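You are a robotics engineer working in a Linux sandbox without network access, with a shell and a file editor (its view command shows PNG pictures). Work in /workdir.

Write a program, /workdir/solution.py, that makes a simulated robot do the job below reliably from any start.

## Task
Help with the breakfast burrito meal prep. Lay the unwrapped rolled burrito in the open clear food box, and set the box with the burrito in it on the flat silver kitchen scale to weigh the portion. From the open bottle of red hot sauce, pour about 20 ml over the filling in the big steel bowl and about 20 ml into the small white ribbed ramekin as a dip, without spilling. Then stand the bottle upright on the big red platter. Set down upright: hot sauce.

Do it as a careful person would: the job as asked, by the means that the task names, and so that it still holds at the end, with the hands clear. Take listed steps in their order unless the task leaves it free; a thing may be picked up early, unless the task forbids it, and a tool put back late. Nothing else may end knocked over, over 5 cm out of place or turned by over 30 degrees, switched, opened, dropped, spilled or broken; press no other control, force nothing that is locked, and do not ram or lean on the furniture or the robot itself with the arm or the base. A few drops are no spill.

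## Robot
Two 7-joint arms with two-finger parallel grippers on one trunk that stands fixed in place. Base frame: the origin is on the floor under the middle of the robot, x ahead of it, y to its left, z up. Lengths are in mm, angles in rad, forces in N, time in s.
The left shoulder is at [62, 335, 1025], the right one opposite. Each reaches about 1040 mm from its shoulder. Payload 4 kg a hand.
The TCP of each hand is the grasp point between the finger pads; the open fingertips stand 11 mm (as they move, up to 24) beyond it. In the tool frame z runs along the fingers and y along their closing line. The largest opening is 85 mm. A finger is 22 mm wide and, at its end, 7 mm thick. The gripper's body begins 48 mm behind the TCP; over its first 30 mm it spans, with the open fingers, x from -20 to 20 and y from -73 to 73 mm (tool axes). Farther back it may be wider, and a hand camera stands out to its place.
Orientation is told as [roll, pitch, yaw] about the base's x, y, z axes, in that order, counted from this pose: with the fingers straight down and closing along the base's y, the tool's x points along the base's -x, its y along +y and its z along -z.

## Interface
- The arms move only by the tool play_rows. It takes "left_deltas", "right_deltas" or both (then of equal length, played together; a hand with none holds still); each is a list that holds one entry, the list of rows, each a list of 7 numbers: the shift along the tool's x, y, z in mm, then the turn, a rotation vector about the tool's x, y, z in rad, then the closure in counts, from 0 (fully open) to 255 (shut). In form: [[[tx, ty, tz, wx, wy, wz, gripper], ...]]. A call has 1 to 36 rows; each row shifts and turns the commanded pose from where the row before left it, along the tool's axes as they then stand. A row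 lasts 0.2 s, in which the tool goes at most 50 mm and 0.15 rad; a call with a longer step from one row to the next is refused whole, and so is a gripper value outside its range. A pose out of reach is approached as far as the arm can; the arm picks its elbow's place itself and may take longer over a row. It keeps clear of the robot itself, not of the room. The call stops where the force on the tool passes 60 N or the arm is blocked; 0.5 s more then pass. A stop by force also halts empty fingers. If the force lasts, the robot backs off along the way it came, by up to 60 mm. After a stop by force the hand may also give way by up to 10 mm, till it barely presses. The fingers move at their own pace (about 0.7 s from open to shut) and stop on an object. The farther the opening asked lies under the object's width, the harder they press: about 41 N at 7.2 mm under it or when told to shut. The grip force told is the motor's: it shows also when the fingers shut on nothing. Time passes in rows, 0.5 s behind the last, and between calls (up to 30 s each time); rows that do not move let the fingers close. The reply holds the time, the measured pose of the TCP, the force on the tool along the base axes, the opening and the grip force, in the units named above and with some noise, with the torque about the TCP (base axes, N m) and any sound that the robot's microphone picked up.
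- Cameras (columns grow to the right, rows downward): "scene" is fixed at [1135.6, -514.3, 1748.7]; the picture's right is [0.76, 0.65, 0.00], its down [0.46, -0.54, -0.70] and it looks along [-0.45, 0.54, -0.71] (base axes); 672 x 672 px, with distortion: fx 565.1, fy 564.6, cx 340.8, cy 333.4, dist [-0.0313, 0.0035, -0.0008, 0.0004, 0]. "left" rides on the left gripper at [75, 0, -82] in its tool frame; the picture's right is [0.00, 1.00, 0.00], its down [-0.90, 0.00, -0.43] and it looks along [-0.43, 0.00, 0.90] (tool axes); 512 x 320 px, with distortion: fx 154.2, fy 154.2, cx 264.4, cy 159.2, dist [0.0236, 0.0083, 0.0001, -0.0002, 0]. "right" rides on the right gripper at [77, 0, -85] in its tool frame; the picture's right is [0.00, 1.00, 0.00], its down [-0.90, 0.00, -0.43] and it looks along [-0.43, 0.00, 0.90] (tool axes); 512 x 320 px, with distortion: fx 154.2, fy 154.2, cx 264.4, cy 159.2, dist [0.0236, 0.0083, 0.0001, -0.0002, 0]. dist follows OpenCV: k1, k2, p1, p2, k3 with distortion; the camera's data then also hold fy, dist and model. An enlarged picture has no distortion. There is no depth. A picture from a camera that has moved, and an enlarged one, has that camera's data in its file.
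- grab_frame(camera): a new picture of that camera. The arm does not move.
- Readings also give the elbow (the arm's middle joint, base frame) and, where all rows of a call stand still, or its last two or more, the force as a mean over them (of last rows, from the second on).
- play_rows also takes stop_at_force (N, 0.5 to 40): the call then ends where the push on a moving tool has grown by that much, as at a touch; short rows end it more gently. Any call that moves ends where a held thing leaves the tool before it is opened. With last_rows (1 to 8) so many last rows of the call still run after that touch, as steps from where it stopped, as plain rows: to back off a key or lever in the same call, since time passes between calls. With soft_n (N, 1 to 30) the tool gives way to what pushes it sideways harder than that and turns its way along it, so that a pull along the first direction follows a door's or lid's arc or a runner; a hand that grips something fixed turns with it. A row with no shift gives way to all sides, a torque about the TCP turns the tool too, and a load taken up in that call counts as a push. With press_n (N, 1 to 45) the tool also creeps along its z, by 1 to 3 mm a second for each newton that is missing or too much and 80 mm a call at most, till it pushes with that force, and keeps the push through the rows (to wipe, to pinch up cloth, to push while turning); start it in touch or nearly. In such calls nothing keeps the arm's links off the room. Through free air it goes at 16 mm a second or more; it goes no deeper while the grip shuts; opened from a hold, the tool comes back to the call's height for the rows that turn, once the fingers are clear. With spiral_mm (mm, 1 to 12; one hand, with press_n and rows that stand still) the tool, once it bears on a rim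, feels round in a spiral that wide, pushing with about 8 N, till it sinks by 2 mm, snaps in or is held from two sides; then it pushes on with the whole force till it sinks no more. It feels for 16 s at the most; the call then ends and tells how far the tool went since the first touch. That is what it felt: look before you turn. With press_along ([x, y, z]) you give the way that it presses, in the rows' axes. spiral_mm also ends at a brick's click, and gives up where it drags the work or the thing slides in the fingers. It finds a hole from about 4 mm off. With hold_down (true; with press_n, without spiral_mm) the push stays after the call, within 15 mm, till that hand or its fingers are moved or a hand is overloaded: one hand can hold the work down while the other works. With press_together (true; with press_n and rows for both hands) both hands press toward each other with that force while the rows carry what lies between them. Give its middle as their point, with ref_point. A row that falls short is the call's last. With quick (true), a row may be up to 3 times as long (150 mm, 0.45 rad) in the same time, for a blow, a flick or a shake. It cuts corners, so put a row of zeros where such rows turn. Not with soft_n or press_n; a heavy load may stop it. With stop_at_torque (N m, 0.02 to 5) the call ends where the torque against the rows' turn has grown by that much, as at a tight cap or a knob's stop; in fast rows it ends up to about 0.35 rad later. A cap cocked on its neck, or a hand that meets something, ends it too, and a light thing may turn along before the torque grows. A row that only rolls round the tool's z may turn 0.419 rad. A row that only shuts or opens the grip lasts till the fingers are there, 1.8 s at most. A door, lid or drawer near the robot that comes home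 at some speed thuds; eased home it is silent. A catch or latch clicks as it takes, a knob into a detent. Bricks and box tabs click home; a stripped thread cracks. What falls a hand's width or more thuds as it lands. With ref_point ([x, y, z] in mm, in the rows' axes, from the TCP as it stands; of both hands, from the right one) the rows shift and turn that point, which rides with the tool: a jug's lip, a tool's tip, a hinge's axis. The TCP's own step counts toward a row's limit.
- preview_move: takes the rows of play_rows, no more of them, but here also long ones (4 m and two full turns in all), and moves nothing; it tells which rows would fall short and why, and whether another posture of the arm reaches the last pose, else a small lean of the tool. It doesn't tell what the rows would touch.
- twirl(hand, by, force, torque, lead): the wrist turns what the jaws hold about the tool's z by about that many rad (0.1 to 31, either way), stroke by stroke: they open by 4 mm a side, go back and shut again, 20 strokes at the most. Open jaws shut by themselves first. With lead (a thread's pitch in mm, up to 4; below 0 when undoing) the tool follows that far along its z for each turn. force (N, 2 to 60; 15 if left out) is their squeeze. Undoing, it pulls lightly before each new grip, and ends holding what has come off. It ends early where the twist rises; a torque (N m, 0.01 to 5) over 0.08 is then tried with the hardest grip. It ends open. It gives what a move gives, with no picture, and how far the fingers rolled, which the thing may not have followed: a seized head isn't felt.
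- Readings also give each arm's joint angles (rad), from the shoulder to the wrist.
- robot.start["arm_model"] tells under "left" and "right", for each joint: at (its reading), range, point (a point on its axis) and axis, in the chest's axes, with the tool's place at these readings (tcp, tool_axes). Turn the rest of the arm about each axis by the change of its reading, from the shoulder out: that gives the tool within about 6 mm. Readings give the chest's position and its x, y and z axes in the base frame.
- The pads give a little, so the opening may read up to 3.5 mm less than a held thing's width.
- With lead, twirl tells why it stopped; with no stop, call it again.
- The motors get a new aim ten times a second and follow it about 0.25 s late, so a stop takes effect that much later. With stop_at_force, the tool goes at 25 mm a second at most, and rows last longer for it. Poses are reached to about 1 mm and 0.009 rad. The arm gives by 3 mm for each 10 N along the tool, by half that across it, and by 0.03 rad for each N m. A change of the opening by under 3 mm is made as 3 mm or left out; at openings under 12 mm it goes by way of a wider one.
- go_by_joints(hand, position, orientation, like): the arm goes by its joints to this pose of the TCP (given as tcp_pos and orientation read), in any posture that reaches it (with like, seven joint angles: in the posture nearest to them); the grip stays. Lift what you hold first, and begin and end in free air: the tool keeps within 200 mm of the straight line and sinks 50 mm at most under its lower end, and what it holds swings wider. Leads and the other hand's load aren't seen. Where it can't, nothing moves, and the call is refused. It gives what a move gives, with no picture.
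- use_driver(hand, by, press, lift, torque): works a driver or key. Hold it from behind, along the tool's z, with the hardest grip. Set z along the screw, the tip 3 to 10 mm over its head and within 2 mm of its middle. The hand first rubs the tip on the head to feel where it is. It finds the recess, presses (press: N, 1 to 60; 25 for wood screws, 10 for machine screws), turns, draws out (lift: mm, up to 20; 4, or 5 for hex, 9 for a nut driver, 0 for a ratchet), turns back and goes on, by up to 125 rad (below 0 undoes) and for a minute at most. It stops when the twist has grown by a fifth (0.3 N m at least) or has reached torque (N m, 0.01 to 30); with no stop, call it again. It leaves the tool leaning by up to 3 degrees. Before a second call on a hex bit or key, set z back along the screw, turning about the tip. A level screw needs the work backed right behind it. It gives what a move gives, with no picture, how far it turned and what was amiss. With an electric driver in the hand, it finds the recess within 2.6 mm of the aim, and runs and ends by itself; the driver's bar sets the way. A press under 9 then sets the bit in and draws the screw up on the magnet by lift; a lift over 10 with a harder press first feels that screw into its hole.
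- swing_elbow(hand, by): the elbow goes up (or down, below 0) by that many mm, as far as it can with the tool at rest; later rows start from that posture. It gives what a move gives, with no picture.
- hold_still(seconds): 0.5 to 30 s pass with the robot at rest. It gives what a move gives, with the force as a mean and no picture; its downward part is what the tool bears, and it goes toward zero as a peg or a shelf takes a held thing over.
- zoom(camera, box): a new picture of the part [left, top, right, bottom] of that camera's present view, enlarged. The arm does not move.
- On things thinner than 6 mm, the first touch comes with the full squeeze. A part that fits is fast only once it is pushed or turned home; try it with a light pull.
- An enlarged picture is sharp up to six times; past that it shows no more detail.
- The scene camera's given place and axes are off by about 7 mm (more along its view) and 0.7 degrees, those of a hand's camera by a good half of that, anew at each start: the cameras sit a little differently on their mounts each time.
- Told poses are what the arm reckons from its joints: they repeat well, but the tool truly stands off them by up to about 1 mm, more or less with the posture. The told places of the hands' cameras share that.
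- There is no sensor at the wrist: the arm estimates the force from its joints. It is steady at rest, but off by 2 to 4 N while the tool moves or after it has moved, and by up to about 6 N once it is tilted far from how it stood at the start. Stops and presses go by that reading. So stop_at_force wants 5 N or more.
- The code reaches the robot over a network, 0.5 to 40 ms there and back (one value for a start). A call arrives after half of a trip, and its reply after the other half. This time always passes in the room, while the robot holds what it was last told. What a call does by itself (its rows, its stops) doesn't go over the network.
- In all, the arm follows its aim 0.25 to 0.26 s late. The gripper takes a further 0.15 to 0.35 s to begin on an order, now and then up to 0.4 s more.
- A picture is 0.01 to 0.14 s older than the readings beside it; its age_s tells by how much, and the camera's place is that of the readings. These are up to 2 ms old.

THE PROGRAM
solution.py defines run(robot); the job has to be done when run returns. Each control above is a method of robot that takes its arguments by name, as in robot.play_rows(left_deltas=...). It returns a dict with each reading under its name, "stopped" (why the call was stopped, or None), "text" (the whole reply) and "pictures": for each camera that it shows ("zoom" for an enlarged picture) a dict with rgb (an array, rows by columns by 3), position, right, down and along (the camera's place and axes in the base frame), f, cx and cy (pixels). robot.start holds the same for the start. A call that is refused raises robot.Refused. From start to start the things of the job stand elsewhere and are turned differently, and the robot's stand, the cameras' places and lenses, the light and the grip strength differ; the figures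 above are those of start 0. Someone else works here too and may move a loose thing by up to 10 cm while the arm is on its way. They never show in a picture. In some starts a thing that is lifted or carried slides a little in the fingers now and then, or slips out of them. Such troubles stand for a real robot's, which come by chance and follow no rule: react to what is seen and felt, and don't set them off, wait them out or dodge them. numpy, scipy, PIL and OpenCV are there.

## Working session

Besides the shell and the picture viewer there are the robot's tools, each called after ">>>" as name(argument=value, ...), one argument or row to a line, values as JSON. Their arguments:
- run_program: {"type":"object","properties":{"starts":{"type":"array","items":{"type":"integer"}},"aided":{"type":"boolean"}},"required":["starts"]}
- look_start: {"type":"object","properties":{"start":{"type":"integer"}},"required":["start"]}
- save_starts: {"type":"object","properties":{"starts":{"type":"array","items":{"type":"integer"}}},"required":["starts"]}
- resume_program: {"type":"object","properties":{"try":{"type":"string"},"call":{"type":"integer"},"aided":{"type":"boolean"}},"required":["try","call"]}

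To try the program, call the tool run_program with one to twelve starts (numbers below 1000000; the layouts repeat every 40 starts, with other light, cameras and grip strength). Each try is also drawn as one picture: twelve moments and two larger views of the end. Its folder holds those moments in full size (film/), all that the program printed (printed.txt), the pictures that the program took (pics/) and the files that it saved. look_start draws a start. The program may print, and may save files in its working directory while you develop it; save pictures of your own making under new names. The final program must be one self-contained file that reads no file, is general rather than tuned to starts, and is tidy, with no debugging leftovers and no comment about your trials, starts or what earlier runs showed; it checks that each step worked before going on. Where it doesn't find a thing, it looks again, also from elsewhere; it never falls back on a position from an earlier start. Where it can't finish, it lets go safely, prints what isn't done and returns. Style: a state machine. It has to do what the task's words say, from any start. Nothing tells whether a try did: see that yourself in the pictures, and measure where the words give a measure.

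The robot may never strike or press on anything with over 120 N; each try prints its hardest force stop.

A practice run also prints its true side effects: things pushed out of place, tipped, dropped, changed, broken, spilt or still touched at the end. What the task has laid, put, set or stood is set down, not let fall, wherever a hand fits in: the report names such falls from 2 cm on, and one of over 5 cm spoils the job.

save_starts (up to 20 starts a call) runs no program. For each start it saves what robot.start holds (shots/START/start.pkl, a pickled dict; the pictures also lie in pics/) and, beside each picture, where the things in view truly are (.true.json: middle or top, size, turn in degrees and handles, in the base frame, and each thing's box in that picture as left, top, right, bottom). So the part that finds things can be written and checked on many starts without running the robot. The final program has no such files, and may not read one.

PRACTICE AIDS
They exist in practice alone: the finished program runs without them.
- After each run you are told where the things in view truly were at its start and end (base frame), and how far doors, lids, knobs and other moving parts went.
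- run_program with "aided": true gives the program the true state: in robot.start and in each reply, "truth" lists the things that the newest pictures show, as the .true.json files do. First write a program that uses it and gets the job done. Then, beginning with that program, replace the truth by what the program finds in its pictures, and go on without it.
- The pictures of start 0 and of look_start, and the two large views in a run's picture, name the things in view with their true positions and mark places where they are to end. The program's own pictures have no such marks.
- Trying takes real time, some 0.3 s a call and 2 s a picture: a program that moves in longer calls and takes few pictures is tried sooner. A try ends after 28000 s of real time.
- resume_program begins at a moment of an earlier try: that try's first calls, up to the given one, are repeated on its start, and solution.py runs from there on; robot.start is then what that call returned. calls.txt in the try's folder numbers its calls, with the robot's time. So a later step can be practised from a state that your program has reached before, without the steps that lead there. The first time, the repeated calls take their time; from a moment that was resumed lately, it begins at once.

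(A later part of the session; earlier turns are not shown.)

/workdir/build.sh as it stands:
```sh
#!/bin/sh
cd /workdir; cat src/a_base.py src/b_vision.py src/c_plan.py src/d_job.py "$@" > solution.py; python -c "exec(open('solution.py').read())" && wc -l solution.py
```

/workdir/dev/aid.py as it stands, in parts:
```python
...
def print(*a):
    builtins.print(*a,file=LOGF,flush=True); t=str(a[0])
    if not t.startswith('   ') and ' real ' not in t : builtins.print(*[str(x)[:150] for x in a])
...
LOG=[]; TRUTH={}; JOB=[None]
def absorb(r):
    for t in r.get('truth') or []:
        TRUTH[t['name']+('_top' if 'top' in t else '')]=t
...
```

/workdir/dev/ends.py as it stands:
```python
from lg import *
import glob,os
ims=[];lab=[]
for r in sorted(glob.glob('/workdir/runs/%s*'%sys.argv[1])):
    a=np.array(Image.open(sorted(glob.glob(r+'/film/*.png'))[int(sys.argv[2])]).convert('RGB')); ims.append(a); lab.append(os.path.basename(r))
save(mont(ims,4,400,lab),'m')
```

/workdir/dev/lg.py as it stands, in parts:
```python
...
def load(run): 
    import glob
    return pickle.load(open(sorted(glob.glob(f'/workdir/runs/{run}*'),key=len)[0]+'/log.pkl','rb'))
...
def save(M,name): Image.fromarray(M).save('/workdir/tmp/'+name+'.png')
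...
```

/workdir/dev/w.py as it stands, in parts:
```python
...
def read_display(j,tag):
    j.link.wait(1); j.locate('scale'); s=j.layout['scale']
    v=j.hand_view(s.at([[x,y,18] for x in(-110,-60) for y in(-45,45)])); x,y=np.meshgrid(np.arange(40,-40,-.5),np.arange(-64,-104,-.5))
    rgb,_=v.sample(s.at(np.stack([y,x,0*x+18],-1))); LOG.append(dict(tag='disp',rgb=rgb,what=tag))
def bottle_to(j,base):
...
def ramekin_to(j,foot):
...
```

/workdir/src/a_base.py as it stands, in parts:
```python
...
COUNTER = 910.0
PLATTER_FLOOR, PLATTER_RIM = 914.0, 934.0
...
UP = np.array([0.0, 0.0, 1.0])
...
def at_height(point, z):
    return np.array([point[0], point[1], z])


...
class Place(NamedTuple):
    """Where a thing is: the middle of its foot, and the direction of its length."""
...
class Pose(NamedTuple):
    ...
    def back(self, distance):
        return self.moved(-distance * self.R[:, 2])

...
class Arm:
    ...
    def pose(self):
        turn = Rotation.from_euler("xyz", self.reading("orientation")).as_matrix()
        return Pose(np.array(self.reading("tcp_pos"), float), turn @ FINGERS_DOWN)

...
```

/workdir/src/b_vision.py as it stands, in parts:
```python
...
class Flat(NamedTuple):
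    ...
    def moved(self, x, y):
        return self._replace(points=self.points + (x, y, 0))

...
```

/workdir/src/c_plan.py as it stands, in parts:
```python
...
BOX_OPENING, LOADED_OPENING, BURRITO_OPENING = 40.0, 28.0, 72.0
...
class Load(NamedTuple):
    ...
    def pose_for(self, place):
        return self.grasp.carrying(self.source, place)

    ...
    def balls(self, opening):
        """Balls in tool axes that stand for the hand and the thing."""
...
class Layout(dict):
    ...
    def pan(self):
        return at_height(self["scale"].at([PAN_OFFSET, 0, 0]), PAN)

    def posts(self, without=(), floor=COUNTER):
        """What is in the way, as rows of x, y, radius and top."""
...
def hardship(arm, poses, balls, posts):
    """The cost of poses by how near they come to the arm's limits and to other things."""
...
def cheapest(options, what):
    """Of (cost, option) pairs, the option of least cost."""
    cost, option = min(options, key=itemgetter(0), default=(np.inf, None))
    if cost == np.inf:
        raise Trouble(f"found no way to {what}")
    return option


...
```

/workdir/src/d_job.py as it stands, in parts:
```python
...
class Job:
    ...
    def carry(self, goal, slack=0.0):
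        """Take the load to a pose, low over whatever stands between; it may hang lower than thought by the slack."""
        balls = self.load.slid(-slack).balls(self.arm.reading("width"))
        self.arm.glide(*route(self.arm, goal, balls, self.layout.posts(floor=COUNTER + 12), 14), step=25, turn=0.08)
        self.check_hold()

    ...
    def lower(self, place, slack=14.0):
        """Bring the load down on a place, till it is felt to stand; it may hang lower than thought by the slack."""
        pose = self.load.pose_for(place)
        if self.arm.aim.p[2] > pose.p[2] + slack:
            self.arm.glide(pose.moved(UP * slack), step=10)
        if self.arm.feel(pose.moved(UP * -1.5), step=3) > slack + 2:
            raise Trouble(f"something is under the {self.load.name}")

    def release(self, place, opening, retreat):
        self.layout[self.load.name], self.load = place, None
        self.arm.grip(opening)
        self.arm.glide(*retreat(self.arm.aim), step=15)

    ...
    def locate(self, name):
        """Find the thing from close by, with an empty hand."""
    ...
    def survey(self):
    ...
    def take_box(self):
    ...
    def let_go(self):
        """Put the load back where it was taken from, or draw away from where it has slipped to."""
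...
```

>>> run_program(
  starts=[5009,6009,6074,6115,6156,6198,6201,6277,6293,6335,6382,6423],
)

```text
start 5009: the program ran to its end; ended at 390 s after 233 calls; force stops 0; side effects: none; picture: runs/038_start5009/film.png
truly, at the start (base frame, mm): rolled burrito middle [716.0, 172.0, 932.0]; food box middle [802.0, 600.0, 940.0], turned -143.0 degrees; kitchen scale pan top [598.0, 410.0, 928.0], turned -90.0 degrees; hot sauce bottle middle [640.0, -174.0, 1001.0], turned -84.0 degrees; steel mixing bowl middle [954.0, -57.0, 963.0], turned 180.0 degrees; ramekin middle [885.0, 287.0, 933.0], turned -44.0 degrees; red platter top [614.0, 81.0, 914.0], turned 180.0 degrees; kitchen scale tare button middle [494.0, 355.0, 929.0], slid to -0.0 (shut 0.0, open 2.0); lid middle [550.0, -180.0, 919.0], turned 180.0 degrees; kitchen scale middle [580.0, 410.0, 919.0], turned -90.0 degrees; red platter middle [614.0, 101.0, 922.0], turned 180.0 degrees
truly, at the end (base frame, mm): rolled burrito middle [605.0, 418.0, 947.0]; food box top [599.0, 410.0, 932.0], turned -179.0 degrees; food box middle [599.0, 410.0, 958.0], turned -179.0 degrees; kitchen scale pan top [598.0, 410.0, 928.0], turned -90.0 degrees; hot sauce bottle middle [598.0, 102.0, 1005.0], turned -47.0 degrees; steel mixing bowl middle [954.0, -57.0, 963.0], turned 180.0 degrees; ramekin middle [885.0, 287.0, 933.0], turned -44.0 degrees; red platter top [614.0, 81.0, 914.0], turned 180.0 degrees
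truly, parts that move: kitchen scale tare button slides from 0 (shut) to 2 (open) mm: -0 at the start, -0 to -0 on the way, -0 at the end
Poured about 18 ml into the bowl.
Poured about 22 ml into the ramekin.
The job is done.

start 6009: the program ran to its end; ended at 368 s after 246 calls; force stops 0; side effects: none; picture: runs/038_start6009/film.png
truly, at the start (base frame, mm): rolled burrito middle [716.0, 172.0, 932.0]; food box top [802.0, 600.0, 914.0], turned -143.0 degrees; food box middle [802.0, 600.0, 940.0], turned -143.0 degrees; kitchen scale pan top [598.0, 410.0, 928.0], turned -90.0 degrees; hot sauce bottle middle [640.0, -174.0, 1001.0], turned -84.0 degrees; steel mixing bowl middle [954.0, -57.0, 963.0], turned 180.0 degrees; ramekin middle [885.0, 287.0, 933.0], turned -44.0 degrees; red platter top [614.0, 81.0, 914.0], turned 180.0 degrees; lid middle [550.0, -180.0, 919.0], turned 180.0 degrees; kitchen scale tare button middle [494.0, 355.0, 929.0], slid to -0.0 (shut 0.0, open 2.0); red platter middle [614.0, 101.0, 922.0], turned 180.0 degrees
truly, at the end (base frame, mm): rolled burrito middle [602.0, 417.0, 947.0]; food box top [597.0, 410.0, 932.0], turned -180.0 degrees; food box middle [597.0, 410.0, 958.0], turned -180.0 degrees; kitchen scale pan top [598.0, 410.0, 928.0], turned -90.0 degrees; hot sauce bottle middle [615.0, 103.0, 1005.0], turned -46.0 degrees; steel mixing bowl middle [954.0, -57.0, 963.0], turned 180.0 degrees; ramekin middle [885.0, 287.0, 933.0], turned -44.0 degrees; red platter top [614.0, 81.0, 914.0], turned 180.0 degrees
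truly, parts that move: kitchen scale tare button slides from 0 (shut) to 2 (open) mm: -0 at the start, -0 to -0 on the way, -0 at the end
TAKE_BURRITO: the left arm stopped: stopped in row 6 (left hand): the held thing left the tool; the commanded pose is now the measured one
Poured about 19 ml into the bowl.
Poured about 19 ml into the ramekin.
The job is done.

start 6074: the program ran to its end; ended at 329 s after 215 calls; force stops 0; side effects: none; picture: runs/038_start6074/film.png
truly, at the start (base frame, mm): rolled burrito middle [716.0, 122.0, 932.0]; food box top [829.0, 465.0, 914.0], turned -2.0 degrees; food box middle [829.0, 465.0, 940.0], turned -2.0 degrees; kitchen scale pan top [598.0, 360.0, 928.0], turned -90.0 degrees; hot sauce bottle middle [606.0, -230.0, 1001.0], turned -107.0 degrees; steel mixing bowl middle [954.0, -107.0, 963.0], turned 180.0 degrees; ramekin middle [892.0, 346.0, 933.0], turned -80.0 degrees; red platter top [614.0, 31.0, 914.0], turned 180.0 degrees; kitchen scale tare button middle [494.0, 305.0, 929.0], slid to -0.0 (shut 0.0, open 2.0); lid middle [550.0, -230.0, 919.0], turned 180.0 degrees; red platter middle [614.0, 51.0, 922.0], turned 180.0 degrees; kitchen scale middle [580.0, 360.0, 919.0], turned -90.0 degrees
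truly, at the end (base frame, mm): rolled burrito middle [599.0, 370.0, 947.0]; food box top [597.0, 365.0, 932.0], turned 1.0 degrees; food box middle [597.0, 365.0, 958.0], turned 1.0 degrees; kitchen scale pan top [598.0, 360.0, 928.0], turned -90.0 degrees; hot sauce bottle middle [611.0, 52.0, 1005.0], turned -91.0 degrees; steel mixing bowl middle [954.0, -107.0, 963.0], turned 180.0 degrees; ramekin middle [892.0, 346.0, 933.0], turned -80.0 degrees; red platter top [614.0, 31.0, 914.0], turned 180.0 degrees
truly, parts that move: kitchen scale tare button slides from 0 (shut) to 2 (open) mm: -0 at the start, -0 to -0 on the way, -0 at the end; island right drawer slides from 0 (shut) to 360 (open) mm: 0 at the start, 0 to 0 on the way, 0 at the end
Poured about 23 ml into the bowl.
Poured about 20 ml into the ramekin.
The job is done.

start 6115: the program ran to its end; ended at 323 s after 209 calls; force stops 0; side effects: none; picture: runs/038_start6115/film.png
truly, at the start (base frame, mm): rolled burrito middle [716.0, 72.0, 932.0]; food box top [888.0, 304.0, 914.0], turned 41.0 degrees; food box middle [888.0, 304.0, 940.0], turned 41.0 degrees; kitchen scale pan top [598.0, 310.0, 928.0], turned -90.0 degrees; hot sauce bottle middle [628.0, -260.0, 1001.0], turned 68.0 degrees; steel mixing bowl middle [954.0, -157.0, 963.0], turned 180.0 degrees; ramekin middle [901.0, 99.0, 933.0], turned -173.0 degrees; red platter top [614.0, -19.0, 914.0], turned 180.0 degrees; kitchen scale tare button middle [494.0, 255.0, 929.0], slid to -0.0 (shut 0.0, open 2.0); lid middle [550.0, -280.0, 919.0], turned 180.0 degrees; kitchen scale middle [580.0, 310.0, 919.0], turned -90.0 degrees; red platter middle [614.0, 1.0, 922.0], turned 180.0 degrees
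truly, at the end (base frame, mm): rolled burrito middle [602.0, 318.0, 947.0]; food box top [600.0, 312.0, 932.0], turned -180.0 degrees; food box middle [600.0, 312.0, 958.0], turned -180.0 degrees; kitchen scale pan top [598.0, 310.0, 928.0], turned -90.0 degrees; hot sauce bottle middle [614.0, 3.0, 1005.0], turned 75.0 degrees; steel mixing bowl middle [954.0, -157.0, 963.0], turned 180.0 degrees; ramekin middle [901.0, 99.0, 933.0], turned -173.0 degrees; red platter top [614.0, -19.0, 914.0], turned 180.0 degrees
truly, parts that move: kitchen scale tare button slides from 0 (shut) to 2 (open) mm: -0 at the start, -0 to -0 on the way, -0 at the end
Poured about 19 ml into the bowl.
Poured about 20 ml into the ramekin.
The job is done.

start 6156: the program ran to its end; ended at 350 s after 227 calls; force stops 0; side effects: none; picture: runs/038_start6156/film.png
truly, at the start (base frame, mm): rolled burrito middle [716.0, 22.0, 932.0]; food box top [946.0, 384.0, 914.0], turned 140.0 degrees; food box middle [946.0, 384.0, 940.0], turned 140.0 degrees; kitchen scale pan top [598.0, 260.0, 928.0], turned -90.0 degrees; hot sauce bottle middle [708.0, -360.0, 1001.0], turned 138.0 degrees; steel mixing bowl middle [954.0, -207.0, 963.0], turned 180.0 degrees; ramekin middle [980.0, 196.0, 933.0], turned 121.0 degrees; red platter top [614.0, -69.0, 914.0], turned 180.0 degrees; kitchen scale tare button middle [494.0, 205.0, 929.0], slid to -0.0 (shut 0.0, open 2.0); kitchen scale middle [580.0, 260.0, 919.0], turned -90.0 degrees; lid middle [550.0, -330.0, 919.0], turned 180.0 degrees; red platter middle [614.0, -49.0, 922.0], turned 180.0 degrees
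truly, at the end (base frame, mm): rolled burrito middle [603.0, 266.0, 947.0]; food box top [598.0, 260.0, 932.0], turned -179.0 degrees; food box middle [598.0, 260.0, 958.0], turned -179.0 degrees; kitchen scale pan top [598.0, 260.0, 928.0], turned -90.0 degrees; hot sauce bottle middle [617.0, -51.0, 1005.0], turned 150.0 degrees; steel mixing bowl middle [954.0, -207.0, 963.0], turned 180.0 degrees; ramekin middle [980.0, 196.0, 933.0], turned 121.0 degrees; red platter top [614.0, -69.0, 914.0], turned 180.0 degrees
truly, parts that move: kitchen scale tare button slides from 0 (shut) to 2 (open) mm: -0 at the start, -0 to -0 on the way, -0 at the end
Poured about 23 ml into the bowl.
Poured about 19 ml into the ramekin.
The job is done.

start 6198: the program ran to its end; ended at 315 s after 214 calls; force stops 0; side effects: none; picture: runs/038_start6198/film.png
truly, at the start (base frame, mm): rolled burrito middle [716.0, 22.0, 932.0]; food box top [821.0, 258.0, 914.0], turned 160.0 degrees; food box middle [821.0, 258.0, 940.0], turned 160.0 degrees; kitchen scale pan top [598.0, 260.0, 928.0], turned -90.0 degrees; hot sauce bottle middle [621.0, -297.0, 1001.0], turned 54.0 degrees; steel mixing bowl middle [954.0, -207.0, 963.0], turned 180.0 degrees; ramekin middle [1006.0, 149.0, 933.0], turned -95.0 degrees; red platter top [614.0, -69.0, 914.0], turned 180.0 degrees; kitchen scale tare button middle [494.0, 205.0, 929.0], slid to -0.0 (shut 0.0, open 2.0); lid middle [550.0, -330.0, 919.0], turned 180.0 degrees; kitchen scale middle [580.0, 260.0, 919.0], turned -90.0 degrees; red platter middle [614.0, -49.0, 922.0], turned 180.0 degrees
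truly, at the end (base frame, mm): rolled burrito middle [601.0, 267.0, 947.0]; food box top [595.0, 263.0, 932.0], turned -179.0 degrees; food box middle [595.0, 263.0, 958.0], turned -179.0 degrees; kitchen scale pan top [598.0, 260.0, 928.0], turned -90.0 degrees; hot sauce bottle middle [612.0, -49.0, 1005.0], turned 69.0 degrees; steel mixing bowl middle [954.0, -207.0, 963.0], turned 180.0 degrees; ramekin middle [1006.0, 149.0, 933.0], turned -95.0 degrees; red platter top [614.0, -69.0, 914.0], turned 180.0 degrees
truly, parts that move: kitchen scale tare button slides from 0 (shut) to 2 (open) mm: -0 at the start, -0 to -0 on the way, -0 at the end
Poured about 20 ml into the bowl.
Poured about 19 ml into the ramekin.
The job is done.

start 6201: the program ran to its end; ended at 328 s after 214 calls; force stops 0; side effects: none; picture: runs/038_start6201/film.png
truly, at the start (base frame, mm): rolled burrito middle [716.0, 122.0, 932.0]; food box top [987.0, 320.0, 914.0], turned 3.0 degrees; food box middle [987.0, 320.0, 940.0], turned 3.0 degrees; kitchen scale pan top [598.0, 360.0, 928.0], turned -90.0 degrees; hot sauce bottle middle [657.0, -224.0, 1001.0], turned 126.0 degrees; steel mixing bowl middle [954.0, -107.0, 963.0], turned 180.0 degrees; ramekin middle [875.0, 168.0, 933.0], turned 5.0 degrees; red platter top [614.0, 31.0, 914.0], turned 180.0 degrees; kitchen scale tare button middle [494.0, 305.0, 929.0], slid to -0.0 (shut 0.0, open 2.0); lid middle [550.0, -230.0, 919.0], turned 180.0 degrees; red platter middle [614.0, 51.0, 922.0], turned 180.0 degrees; kitchen scale middle [580.0, 360.0, 919.0], turned -90.0 degrees
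truly, at the end (base frame, mm): rolled burrito middle [606.0, 359.0, 947.0]; food box top [601.0, 354.0, 932.0], turned 0.0 degrees; food box middle [601.0, 354.0, 958.0], turned 0.0 degrees; kitchen scale pan top [598.0, 360.0, 928.0], turned -90.0 degrees; hot sauce bottle middle [615.0, 47.0, 1005.0], turned 151.0 degrees; steel mixing bowl middle [954.0, -107.0, 963.0], turned 180.0 degrees; ramekin middle [875.0, 168.0, 933.0], turned 5.0 degrees; red platter top [614.0, 31.0, 914.0], turned 180.0 degrees
truly, parts that move: kitchen scale tare button slides from 0 (shut) to 2 (open) mm: -0 at the start, -0 to -0 on the way, -0 at the end
Poured about 19 ml into the bowl.
Poured about 19 ml into the ramekin.
The job is done.

start 6277: the program ran to its end; ended at 368 s after 257 calls; force stops 0; side effects: none; picture: runs/038_start6277/film.png
truly, at the start (base frame, mm): rolled burrito middle [716.0, 122.0, 932.0]; food box top [967.0, 267.0, 914.0], turned 176.0 degrees; food box middle [967.0, 267.0, 940.0], turned 176.0 degrees; kitchen scale pan top [598.0, 360.0, 928.0], turned -90.0 degrees; hot sauce bottle middle [713.0, -225.0, 1001.0], turned -94.0 degrees; steel mixing bowl middle [954.0, -107.0, 963.0], turned 180.0 degrees; ramekin middle [880.0, 150.0, 933.0], turned 180.0 degrees; red platter top [614.0, 31.0, 914.0], turned 180.0 degrees; kitchen scale tare button middle [494.0, 305.0, 929.0], slid to -0.0 (shut 0.0, open 2.0); lid middle [550.0, -230.0, 919.0], turned 180.0 degrees; red platter middle [614.0, 51.0, 922.0], turned 180.0 degrees; kitchen scale middle [580.0, 360.0, 919.0], turned -90.0 degrees
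truly, at the end (base frame, mm): rolled burrito middle [603.0, 367.0, 947.0]; food box top [597.0, 360.0, 932.0], turned 180.0 degrees; food box middle [597.0, 360.0, 958.0], turned 180.0 degrees; kitchen scale pan top [598.0, 360.0, 928.0], turned -90.0 degrees; hot sauce bottle middle [615.0, 47.0, 1005.0], turned -92.0 degrees; steel mixing bowl middle [954.0, -107.0, 963.0], turned 180.0 degrees; ramekin middle [880.0, 150.0, 933.0], turned 180.0 degrees; red platter top [614.0, 31.0, 914.0], turned 180.0 degrees
truly, parts that move: kitchen scale tare button slides from 0 (shut) to 2 (open) mm: -0 at the start, -0 to -0 on the way, -0 at the end; island right drawer slides from 0 (shut) to 360 (open) mm: 0 at the start, 0 to 0 on the way, 0 at the end
WEIGH_BOX: the left arm stopped: stopped in row 8 (left hand): the held thing left the tool; the commanded pose is now the measured one
Poured about 18 ml into the bowl.
Poured about 19 ml into the ramekin.
The job is done.

start 6293: the program ran to its end; ended at 597 s after 434 calls; force stops 0; side effects: none; picture: runs/038_start6293/film.png
truly, at the start (base frame, mm): rolled burrito middle [716.0, 122.0, 932.0]; food box middle [858.0, 391.0, 940.0], turned 28.0 degrees; kitchen scale pan top [598.0, 360.0, 928.0], turned -90.0 degrees; hot sauce bottle middle [638.0, -201.0, 1001.0], turned -39.0 degrees; steel mixing bowl middle [954.0, -107.0, 963.0], turned 180.0 degrees; ramekin middle [898.0, 194.0, 933.0], turned 86.0 degrees; red platter top [614.0, 31.0, 914.0], turned 180.0 degrees; kitchen scale tare button middle [494.0, 305.0, 929.0], slid to -0.0 (shut 0.0, open 2.0); lid middle [550.0, -230.0, 919.0], turned 180.0 degrees; red platter middle [614.0, 51.0, 922.0],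 turned 180.0 degrees; kitchen scale middle [580.0, 360.0, 919.0], turned -90.0 degrees
truly, at the end (base frame, mm): rolled burrito middle [604.0, 368.0, 947.0]; food box top [598.0, 360.0, 932.0], turned 0.0 degrees; food box middle [598.0, 360.0, 958.0], turned 0.0 degrees; kitchen scale pan top [598.0, 360.0, 928.0], turned -90.0 degrees; hot sauce bottle middle [615.0, 54.0, 1005.0], turned -1.0 degrees; steel mixing bowl middle [954.0, -107.0, 963.0], turned 180.0 degrees; ramekin middle [898.0, 194.0, 933.0], turned 86.0 degrees; red platter top [614.0, 31.0, 914.0], turned 180.0 degrees
truly, parts that move: kitchen scale tare button slides from 0 (shut) to 2 (open) mm: -0 at the start, -0 to -0 on the way, -0 at the end
TAKE_BURRITO: the left arm stopped: stopped in row 6 (left hand): the held thing left the tool; the commanded pose is now the measured one
Poured about 19 ml into the bowl.
POUR: the bottle has slid over the ramekin, so the portion may be short
Poured about 20 ml into the ramekin.
The job is done.

start 6335: the program ran to its end; ended at 338 s after 214 calls; force stops 0; side effects: none; picture: runs/038_start6335/film.png
truly, at the start (base frame, mm): rolled burrito middle [716.0, 172.0, 932.0]; food box middle [882.0, 530.0, 940.0], turned -48.0 degrees; kitchen scale pan top [598.0, 410.0, 928.0], turned -90.0 degrees; hot sauce bottle middle [717.0, -212.0, 1001.0], turned -85.0 degrees; steel mixing bowl middle [954.0, -57.0, 963.0], turned 180.0 degrees; ramekin middle [873.0, 377.0, 933.0], turned 92.0 degrees; red platter top [614.0, 81.0, 914.0], turned 180.0 degrees; lid middle [550.0, -180.0, 919.0], turned 180.0 degrees; kitchen scale tare button middle [494.0, 355.0, 929.0], slid to -0.0 (shut 0.0, open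 2.0); red platter middle [614.0, 101.0, 922.0], turned 180.0 degrees
truly, at the end (base frame, mm): rolled burrito middle [600.0, 418.0, 947.0]; food box top [596.0, 412.0, 932.0], turned 1.0 degrees; food box middle [596.0, 412.0, 958.0], turned 1.0 degrees; kitchen scale pan top [598.0, 410.0, 928.0], turned -90.0 degrees; hot sauce bottle middle [614.0, 105.0, 1005.0], turned -67.0 degrees; steel mixing bowl middle [954.0, -57.0, 963.0], turned 180.0 degrees; ramekin middle [873.0, 377.0, 933.0], turned 92.0 degrees; red platter top [614.0, 81.0, 914.0], turned 180.0 degrees
truly, parts that move: kitchen scale tare button slides from 0 (shut) to 2 (open) mm: -0 at the start, -0 to -0 on the way, -0 at the end
Poured about 19 ml into the bowl.
Poured about 19 ml into the ramekin.
The job is done.

start 6382: the program ran to its end; ended at 366 s after 242 calls; force stops 0; side effects: none; picture: runs/038_start6382/film.png
truly, at the start (base frame, mm): rolled burrito middle [716.0, 22.0, 932.0]; food box top [940.0, 364.0, 914.0], turned -107.0 degrees; food box middle [940.0, 364.0, 940.0], turned -107.0 degrees; kitchen scale pan top [598.0, 260.0, 928.0], turned -90.0 degrees; hot sauce bottle middle [608.0, -367.0, 1001.0], turned -16.0 degrees; steel mixing bowl middle [954.0, -207.0, 963.0], turned 180.0 degrees; ramekin middle [939.0, 139.0, 933.0], turned -151.0 degrees; red platter top [614.0, -69.0, 914.0], turned 180.0 degrees; kitchen scale tare button middle [494.0, 205.0, 929.0], slid to -0.0 (shut 0.0, open 2.0); kitchen scale middle [580.0, 260.0, 919.0], turned -90.0 degrees; red platter middle [614.0, -49.0, 922.0], turned 180.0 degrees; lid middle [550.0, -330.0, 919.0], turned 180.0 degrees
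truly, at the end (base frame, mm): rolled burrito middle [601.0, 267.0, 948.0]; food box top [596.0, 260.0, 932.0], turned 0.0 degrees; food box middle [596.0, 260.0, 958.0], turned 0.0 degrees; kitchen scale pan top [598.0, 260.0, 928.0], turned -90.0 degrees; hot sauce bottle middle [620.0, -57.0, 1005.0], turned 20.0 degrees; steel mixing bowl middle [954.0, -207.0, 963.0], turned 180.0 degrees; ramekin middle [939.0, 139.0, 933.0], turned -151.0 degrees; red platter top [614.0, -69.0, 914.0], turned 180.0 degrees
truly, parts that move: kitchen scale tare button slides from 0 (shut) to 2 (open) mm: -0 at the start, -0 to -0 on the way, -0 at the end; island right drawer slides from 0 (shut) to 360 (open) mm: 0 at the start, 0 to 0 on the way, 0 at the end
TAKE_BURRITO: the left arm stopped: stopped in row 6 (left hand): the held thing left the tool; the commanded pose is now the measured one
Poured about 22 ml into the bowl.
Poured about 22 ml into the ramekin.
The job is done.

start 6423: the program ran to its end; ended at 342 s after 225 calls; force stops 0; side effects: none; picture: runs/038_start6423/film.png
truly, at the start (base frame, mm): rolled burrito middle [716.0, 122.0, 932.0]; food box top [951.0, 298.0, 914.0], turned 46.0 degrees; food box middle [951.0, 298.0, 940.0], turned 46.0 degrees; kitchen scale pan top [598.0, 360.0, 928.0], turned -90.0 degrees; hot sauce bottle middle [620.0, -244.0, 1001.0], turned 127.0 degrees; steel mixing bowl middle [954.0, -107.0, 963.0], turned 180.0 degrees; ramekin middle [880.0, 150.0, 933.0], turned 180.0 degrees; red platter top [614.0, 31.0, 914.0], turned 180.0 degrees; kitchen scale tare button middle [494.0, 305.0, 929.0], slid to -0.0 (shut 0.0, open 2.0); lid middle [550.0, -230.0, 919.0], turned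 180.0 degrees; red platter middle [614.0, 51.0, 922.0], turned 180.0 degrees; kitchen scale middle [580.0, 360.0, 919.0], turned -90.0 degrees
truly, at the end (base frame, mm): rolled burrito middle [599.0, 368.0, 947.0]; food box top [598.0, 361.0, 932.0], turned 180.0 degrees; food box middle [598.0, 361.0, 958.0], turned 180.0 degrees; kitchen scale pan top [598.0, 360.0, 928.0], turned -90.0 degrees; hot sauce bottle middle [615.0, 53.0, 1005.0], turned 156.0 degrees; steel mixing bowl middle [954.0, -107.0, 963.0], turned 180.0 degrees; ramekin middle [880.0, 150.0, 933.0], turned 180.0 degrees; red platter top [614.0, 31.0, 914.0], turned 180.0 degrees
truly, parts that move: kitchen scale tare button slides from 0 (shut) to 2 (open) mm: -0 at the start, -0 to -0 on the way, -0 at the end
Poured about 21 ml into the bowl.
Poured about 21 ml into the ramekin.
The job is done.
```

```bash
cd /workdir/dev; python ends.py 038 11; cd ..; for s in 6009 6293 6382 6277; do echo == $s; grep -n -i -B3 -A4 "left the tool\|stopped" runs/038_start$s/calls.txt | head -30; done; cmp solution.py v/plain_038.py; cat dev/wd.py; cat dev/pp.py
```

```text
== 6009
== 6293
== 6382
== 6277
from ev import *
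ims=[];lab=[]
for r in runs(sys.argv[1]):
    D={d['what']:d['rgb'] for d in pickle.load(open(r+'/log.pkl','rb')) if d['tag']=='disp'}
    for k in ('b0','b1','r1'): ims.append(np.vstack([np.zeros((18,160,3)),D.get(k,np.zeros((80,160,3)))])); lab.append(os.path.basename(r)[4:]+' '+k)
save(mont(ims,6,None,lab),'m')
from ev import *
import json
def lay(s):
    global TRUTH
    st,tr=common.load(s); 
    import ev; ev.TRUTH=tr
    L=Layout()
    for n in NAMES:
        try: L[n]=ev.true_place(n)
        except KeyError: pass
    L['box']=Place(L.pan(),L['scale'].yaw); L['burrito']=L['box']
    return st,L
class R: pass
def opts(arm,L,vessel,asides,swerves=(-25,-10,5,20)):
    load=UPRIGHT_BOTTLE; balls=load.balls(46); posts=L.posts(without=("bottle",),floor=COUNTER+25)
    for (cost,spot),swerve,aside in product(pour_spots(L,vessel),swerves,asides):
        pour=Pour(spot,arm.azimuth_of(spot)+rad(swerve)*np.sign(aside),rad(aside))
        cost+=hardship(arm,pour.way(arm,load,(97,85)),balls,posts)
        if cost<np.inf:
            cost+=hardship(arm,pour.way(arm,load,(65,35,0)),balls,posts)/4
            yield cost+(swerve/40)**2,aside,swerve,spot[2]
def one(s):
    st,L=lay(s); r=R(); r.start=st; link=Link(r); o=[]
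    for v in ('bowl','ramekin'):
        for A in (75,90):
            b=min(((*x,sd[0]) for sd in SIDES for x in opts(Arm(link,sd),L,v,(-A,A))),default=None)
            o.append('%s%d '%(v[0],A)+('%.1f a%+d s%+d z%d %s'%b if b else 'none'))
    return '%2d '%s+' | '.join(o)
if __name__=='__main__':
    from multiprocessing import Pool
    for l in Pool(4).map(one,range(40)): print(l)
```

View /workdir/tmp/m.png

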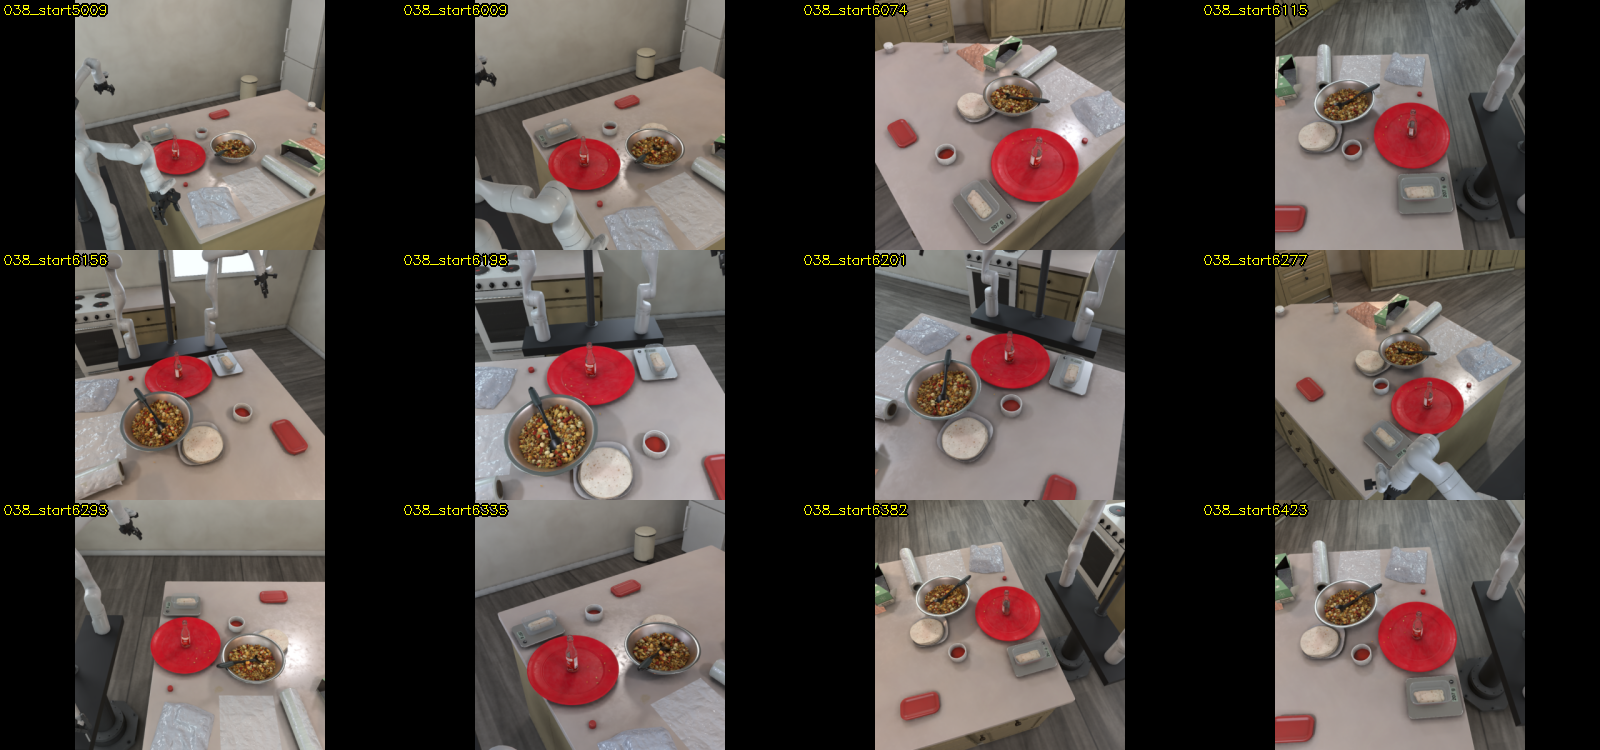

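```bash
cd /workdir; cat dev/w.py; tail -3 runs/038_start6293/calls.txt; for s in 6009 6074 6115 6156 6198 6201 6277 6293 6335 6382 6423; do echo $s $(tail -1 runs/038_start$s/calls.txt); done
```

```text
# ===== weighing harness =====
def read_display(j,tag):
    j.link.wait(1); j.locate('scale'); s=j.layout['scale']
    v=j.hand_view(s.at([[x,y,18] for x in(-110,-60) for y in(-45,45)])); x,y=np.meshgrid(np.arange(40,-40,-.5),np.arange(-64,-104,-.5))
    rgb,_=v.sample(s.at(np.stack([y,x,0*x+18],-1))); LOG.append(dict(tag='disp',rgb=rgb,what=tag))
def bottle_to(j,base):
    keepv=j.reached; j.reached=keepv|{'bowl','ramekin'}
    for k in range(4):
        try:
            j.take_bottle()
            foot=j.layout.pan() if isinstance(base,str) else base
            grasp=cheapest(plan_bottle_grasp(j.arm,j.layout,foot),'reach')
            place=Place(foot,bearing(grasp.R[:,2])-bearing(j.load.grasp.R[:,2])+j.load.source.yaw)
            j.carry(j.load.pose_for(place).moved(UP*40)); j.watch_bottle(); j.lower(place)
            j.release(Place(foot),FULL_OPENING,lambda pose:[pose.back(75),pose.back(75).moved(UP*110)]); break
        except Trouble as t: print('harness',t); j.let_go()
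    j.reached=keepv
def ramekin_to(j,foot):
    for k in range(3):
        try:
            j.locate('ramekin'); j.use(j.arms[0]); a=j.arm; ram=j.layout['ramekin'].p; az=a.azimuth_of(ram)
            for pt in (55,48,42,36,30,25):
                R=tool_axes(az,rad(pt)); g=Pose(ram+heading(az+np.pi/2)*41+UP*35,R)
                if a.stretch(g.moved(UP*90))<715: break
            a.set_opening(42); a.set_opening(42); j.travel(g.moved(UP*70)); a.glide(g,step=15); a.grip(0); a.glide(g.moved(UP*60),step=10)
            t=g.moved(foot-ram); a.glide(Pose(at_height(t.p,g.p[2]+60),R),step=20); a.feel(t.moved(-UP),step=4); a.grip(42); a.glide(t.moved(UP*90)); j.layout['ramekin']=Place(foot); return
        except Trouble as t: print('harness',t); a.grip(42); a.glide(a.aim.moved(UP*90))
_settled=Layout.settled
Layout.settled=lambda s,n,p:_settled(s,'box' if n=='ramekin' else n,p)
def run(robot):
    absorb(robot.start); JOB[0]=j=Job(robot)
    try:
        j.survey(); j.locate('scale'); j.locate('bottle'); home=j.layout['bottle'].p
        bottle_to(j,'scale'); read_display(j,'b0')
        j.reached={'boxed','weighed'}; j.inspect=lambda:State.FINISH; j.survey=lambda:State.CHOOSE; j.finish=lambda:print('reached',j.reached)
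        j.run()
        bottle_to(j,'scale'); read_display(j,'b1'); bottle_to(j,at_height(j.layout['platter'].p,PLATTER_FLOOR))
        ramekin_to(j,j.layout.pan()); read_display(j,'r1')
    except Trouble as t: print('harness end',t)
    finally: pickle.dump(LOG,open('log.pkl','wb'))
432 593.2 s zoom
433 593.7 s preview_move
434 597.2 s play_rows
6009 246 368.5 s play_rows
6074 215 328.7 s play_rows
6115 209 322.8 s play_rows
6156 227 349.7 s play_rows
6198 214 315.1 s play_rows
6201 214 328.4 s play_rows
6277 257 367.5 s play_rows
6293 434 597.2 s play_rows
6335 214 337.6 s play_rows
6382 242 366.3 s play_rows
6423 225 341.9 s play_rows
```

```bash
cd /workdir; python - <<'E'
s=open('dev/w.py').read()
s=s[:s.index('def run(robot)')]+'''
USE_TRUTH=True
def box_off(j):
    j.reached={'boxed'}; j.burrito_in_box=lambda:True
    for k in range(4):
        try:
            j.take_box(); j.layout.pop('burrito',None); sc=j.layout['scale'].p; src=j.load.source; posts=j.layout.posts(); balls=j.load.balls(LOADED_OPENING); O=[]
            for dx,dy,dyaw in product((190,210,240,270),(-90,-60,-30,0,30,60,90,120),(0,-.5,.5,-1,1,-1.57,1.57)):
                pl=Place(at_height(sc+(dx,dy,0),COUNTER),src.yaw+dyaw)
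                O.append((hardship(j.arm,[j.load.pose_for(pl).moved(UP*15),j.load.pose_for(pl).moved(UP*45)],balls,posts[1:])+.2*dyaw**2-dx/200,pl))
            pl=cheapest(O,'park'); j.carry(j.load.pose_for(pl).moved(UP*36)); j.lower(pl,31)
            j.release(pl,LOADED_OPENING,lambda pose:[pose.back(75).moved(UP*15)]); j.layout['burrito']=pl; return
        except Trouble as t: print('harness',t); j.let_go()
def run(robot):
    absorb(robot.start); JOB[0]=j=Job(robot); late=robot.start['time']>60
    try:
        j.survey()
        if late: box_off(j)
        j.locate('scale'); j.locate('bottle'); home=j.layout['bottle'].p
        bottle_to(j,'scale'); read_display(j,'b1' if late else 'b0'); bottle_to(j,at_height(j.layout['platter'].p,PLATTER_FLOOR) if late else home)
        ramekin_to(j,j.layout.pan()); read_display(j,'r1' if late else 'r0')
    except Trouble as t: print('harness end',t)
    finally:
        from PIL import Image
        D=[d for d in LOG if d['tag']=='disp']
        if D: Image.fromarray(np.hstack([d['rgb'] for d in D]).clip(0,255).astype(np.uint8)).resize((320*len(D),160)).save('display.png')
'''
open('dev/w2.py','w').write(s)
E
./build.sh dev/aid.py dev/w2.py
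```

```text
1795 solution.py
```

>>> resume_program(
  try="038_start6293",
  call=434,
  aided=true,
)

```text
start 6293: the program ran to its end; ended at 901 s after 175 calls; force stops 0; side effects: ramekin was pushed out of place; picture: runs/039_start6293/film.png
truly, at the start (base frame, mm): rolled burrito middle [716.0, 122.0, 932.0]; food box middle [858.0, 391.0, 940.0], turned 28.0 degrees; kitchen scale pan top [598.0, 360.0, 928.0], turned -90.0 degrees; hot sauce bottle middle [638.0, -201.0, 1001.0], turned -39.0 degrees; steel mixing bowl middle [954.0, -107.0, 963.0], turned 180.0 degrees; ramekin middle [898.0, 194.0, 933.0], turned 86.0 degrees; red platter top [614.0, 31.0, 914.0], turned 180.0 degrees; kitchen scale tare button middle [494.0, 305.0, 929.0], slid to -0.0 (shut 0.0, open 2.0); lid middle [550.0, -230.0, 919.0], turned 180.0 degrees; red platter middle [614.0, 51.0, 922.0], turned 180.0 degrees; kitchen scale middle [580.0, 360.0, 919.0], turned -90.0 degrees
truly, at the end (base frame, mm): rolled burrito middle [761.0, 423.0, 929.0]; food box top [762.0, 414.0, 914.0], turned 30.0 degrees; food box middle [762.0, 414.0, 940.0], turned 30.0 degrees; hot sauce bottle middle [614.0, 51.0, 1005.0], turned 10.0 degrees; steel mixing bowl middle [954.0, -107.0, 963.0], turned 180.0 degrees; ramekin middle [605.0, 362.0, 951.0], turned 95.0 degrees; red platter top [614.0, 31.0, 914.0], turned 180.0 degrees; kitchen scale tare button middle [494.0, 305.0, 929.0], slid to -0.0 (shut 0.0, open 2.0); kitchen scale middle [580.0, 360.0, 919.0], turned -90.0 degrees; red platter middle [614.0, 51.0, 922.0], turned 180.0 degrees
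truly, parts that move: kitchen scale tare button slides from 0 (shut) to 2 (open) mm: -0 at the start, -0 to -0 on the way, -0 at the end; island right drawer slides from 0 (shut) to 360 (open) mm: 0 at the start, 0 to 0 on the way, 0 at the end
harness the bottle has slid in the fingers
harness the bottle has slid in the fingers
harness the bottle has slid in the fingers
harness the bottle has slid in the fingers
```

```bash
cd /workdir; cp v/plain_038.py solution.py; cmp solution.py runs/038_start6423/solution.py && echo same; ls runs/039_start6293; cut -c1-170 runs/039_start6293/log.txt | tail -30
```

```text
same
calls.txt
display.png
film
film.png
log.txt
pics
printed.txt
solution.py
   sight t740.2 bottle True score 0.28 err [-2.  3.  0.] 0.0
   neck t747.9 tilt 0.32 True slide -20.0 gap 59.8 w 44.0 true [ 65.6   1.4 -13.8] tilt 2
harness the bottle has slid in the fingers
TAKE_BOTTLE t752.4 real 3477 left [0.33, 0.4, 0.16, 2.41, 0.54, -1.04, -0.23]
   joints t758.7 left [ 501.   108.7 1200. ]
   sight t760.0 bottle True score 0.27 err [0. 3. 0.] 0.0
   joints t766.1 left [ 563.1   88.5 1200. ]
   sight t767.6 bottle True score 0.29 err [2. 4. 0.] 0.0
   sight t773.3 bottle True score 0.30 err [-2.  5.  0.] 0.0
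   neck t781.3 tilt 0.46 True slide -1.5 gap 26.8 w 44.0 true [ 83.4   1.4 -22.6] tilt 0
   neck t785.1 tilt 0.40 True slide -1.2 gap 52.8 w 44.0 true [ 82.9   1.3 -22.5] tilt 0
   joints t803.5 left [ 449.3  352.5 1200. ]
   sight t804.8 scale True score 0.77 err [-2.  3.  0.] 1.0
TAKE_BOTTLE t804.8 real 3651 left [-0.05, -0.3, 0.01, 2.06, 0.01, 0.65, -0.01]
   sight t807.4 bottle True score 0.13 err [0. 4. 0.] 0.0
   joints t815.6 left [ 532.5  390.9 1200. ]
   sight t817.1 bottle True score 0.19 err [3. 2. 0.] 0.0
   sight t823.0 bottle True score 0.15 err [3. 1. 0.] 0.0
   neck t830.7 tilt 0.16 True slide -17.8 gap 59.8 w 44.0 true [ 66.4   0.5 -18.2] tilt 1
harness the bottle has slid in the fingers
TAKE_BOTTLE t835.4 real 3759 left [-0.58, 0.39, 0.24, 2.35, -1.78, 1.29, 2.71]
   sight t838.8 bottle True score 0.14 err [1. 2. 0.] 0.0
   joints t845.6 left [ 533.6  389.2 1200. ]
   sight t846.9 bottle True score 0.19 err [3. 1. 0.] 0.0
   sight t852.7 bottle True score 0.15 err [4. 1. 0.] 0.0
   neck t860.5 tilt 0.32 True slide 0.0 gap 10.5 w 44.0 true [ 83.5   0.3 -22.3] tilt 0
   neck t864.0 tilt 0.25 True slide 0.0 gap 27.8 w 44.0 true [ 83.6   0.5 -22.7] tilt 0
   sight t876.9 ramekin True score 0.93 err [-4.  2.  0.] 0.0
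   stop t892.6 stopped in row 13 (left hand): the force on the tool changed by as much as was asked; the commanded pose now lies on the row's line, as far along as the to
   sight t899.7 scale True score 0.78 err [-2.  3.  0.] 1.0
```

View /workdir/runs/039_start6293/display.png

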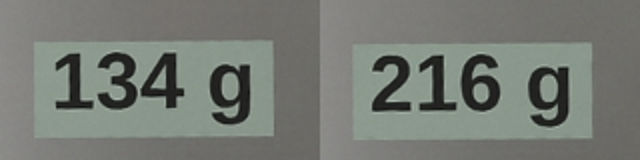

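```bash
cd /workdir/dev; timeout 200 python wd.py 034,036; grep -h -i "poured\|gauge" ../runs/036_start*/log.txt | head -0; for r in ../runs/036_* ../runs/034_*; do echo $(basename $r) $(grep -h "Poured" $r/log.txt | awk '{print $3,$7}') "| gauge" $(grep -h GAUGE $r/log.txt | awk '{print $3}'); done; grep -rn -i "empty\|tare" --include=*.py --include=*.txt --include=*.md . ../*.md ../*.txt 2>/dev/null | head
```

```text
036_start0 21 bowl. 19 ramekin. | gauge 71.3 None 45.7
036_start14 21 bowl. 20 ramekin. | gauge 77.1 None 63.6
036_start16 21 bowl. 20 ramekin. | gauge 67.7 45.1
036_start22 21 bowl. 22 ramekin. | gauge 68.5 92.4 None None None None
036_start25 19 bowl. 21 ramekin. | gauge 81.0 80.3 57.3
036_start27 22 bowl. 19 ramekin. | gauge 65.5 None 44.6
036_start38 19 bowl. 20 ramekin. | gauge 73.9 None None 52.9
036_start39 20 bowl. 19 ramekin. | gauge 70.4 50.0 50.1
036_start4 19 bowl. 19 ramekin. | gauge 66.5 46.6
036_start9 20 bowl. 19 ramekin. | gauge 64.7 45.2
034_start0 18 bowl. 20 ramekin. | gauge 67.2 None 48.7
034_start11 20 bowl. 20 ramekin. | gauge 76.6 None 52.6
034_start13 18 bowl. 21 ramekin. | gauge 77.5 57.6
034_start16 20 bowl. 21 ramekin. | gauge 65.8 None 39.9
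034_start18 21 bowl. 19 ramekin. | gauge 79.6 57.2
034_start19 23 bowl. 20 ramekin. | gauge 62.0 43.0
034_start27 20 bowl. 19 ramekin. | gauge 66.6 None 52.1
034_start31 21 bowl. 21 ramekin. | gauge 60.9 None 41.5
034_start32 20 bowl. 20 ramekin. | gauge 69.1 None 50.4
034_start36 20 bowl. 20 ramekin. | gauge 74.2 None 55.3
034_start37 20 bowl. 19 ramekin. | gauge 60.0 36.4
034_start6 19 bowl. 22 ramekin. | gauge 74.1 54.7
```

View /workdir/tmp/m.png

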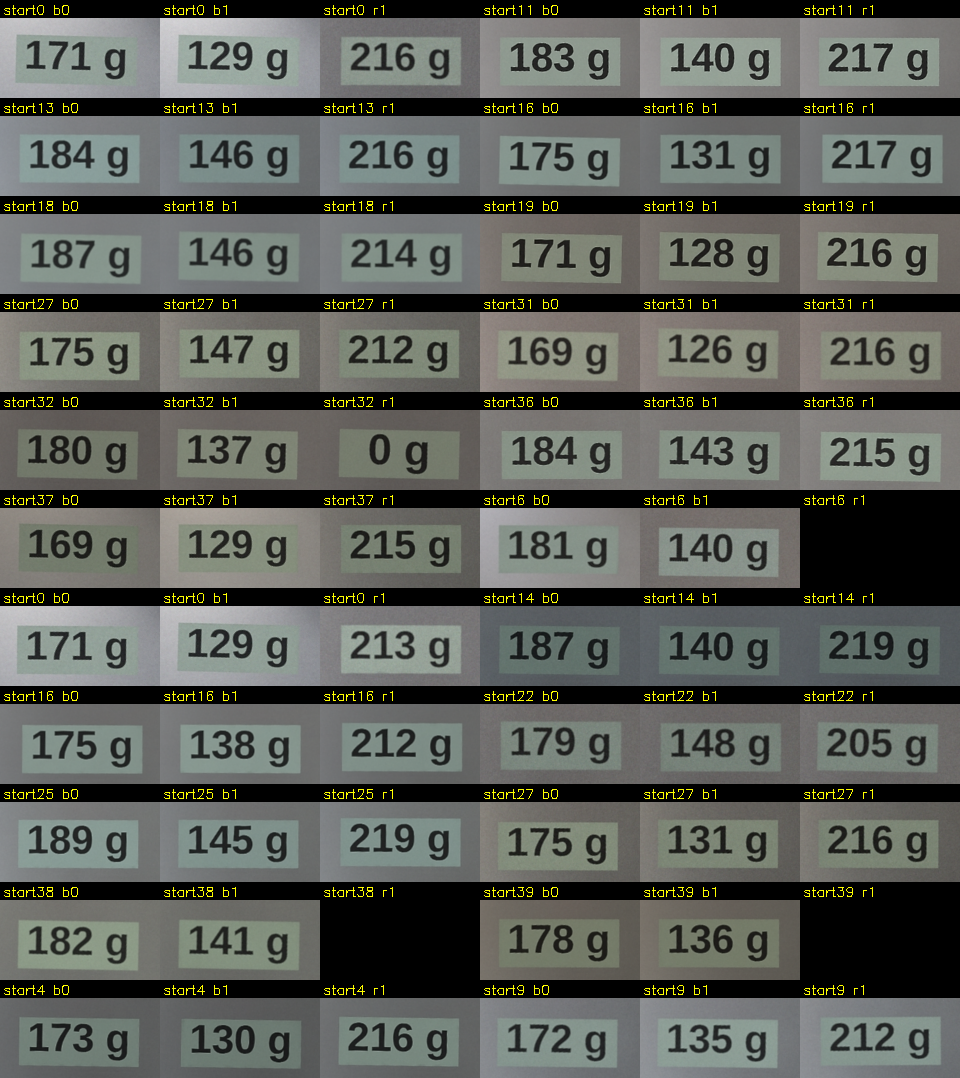

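```bash
cd /workdir; cmp solution.py runs/038_start6423/solution.py && echo "identical to tested"; python -c "import solution; print(solution.run)"; grep -n -i "truth\|pickle\|open(\|harness\|/workdir" solution.py; awk 'length>120' solution.py | wc -l
```

```text
identical to tested
<function run at 0x7fb6e8165580>
0
```

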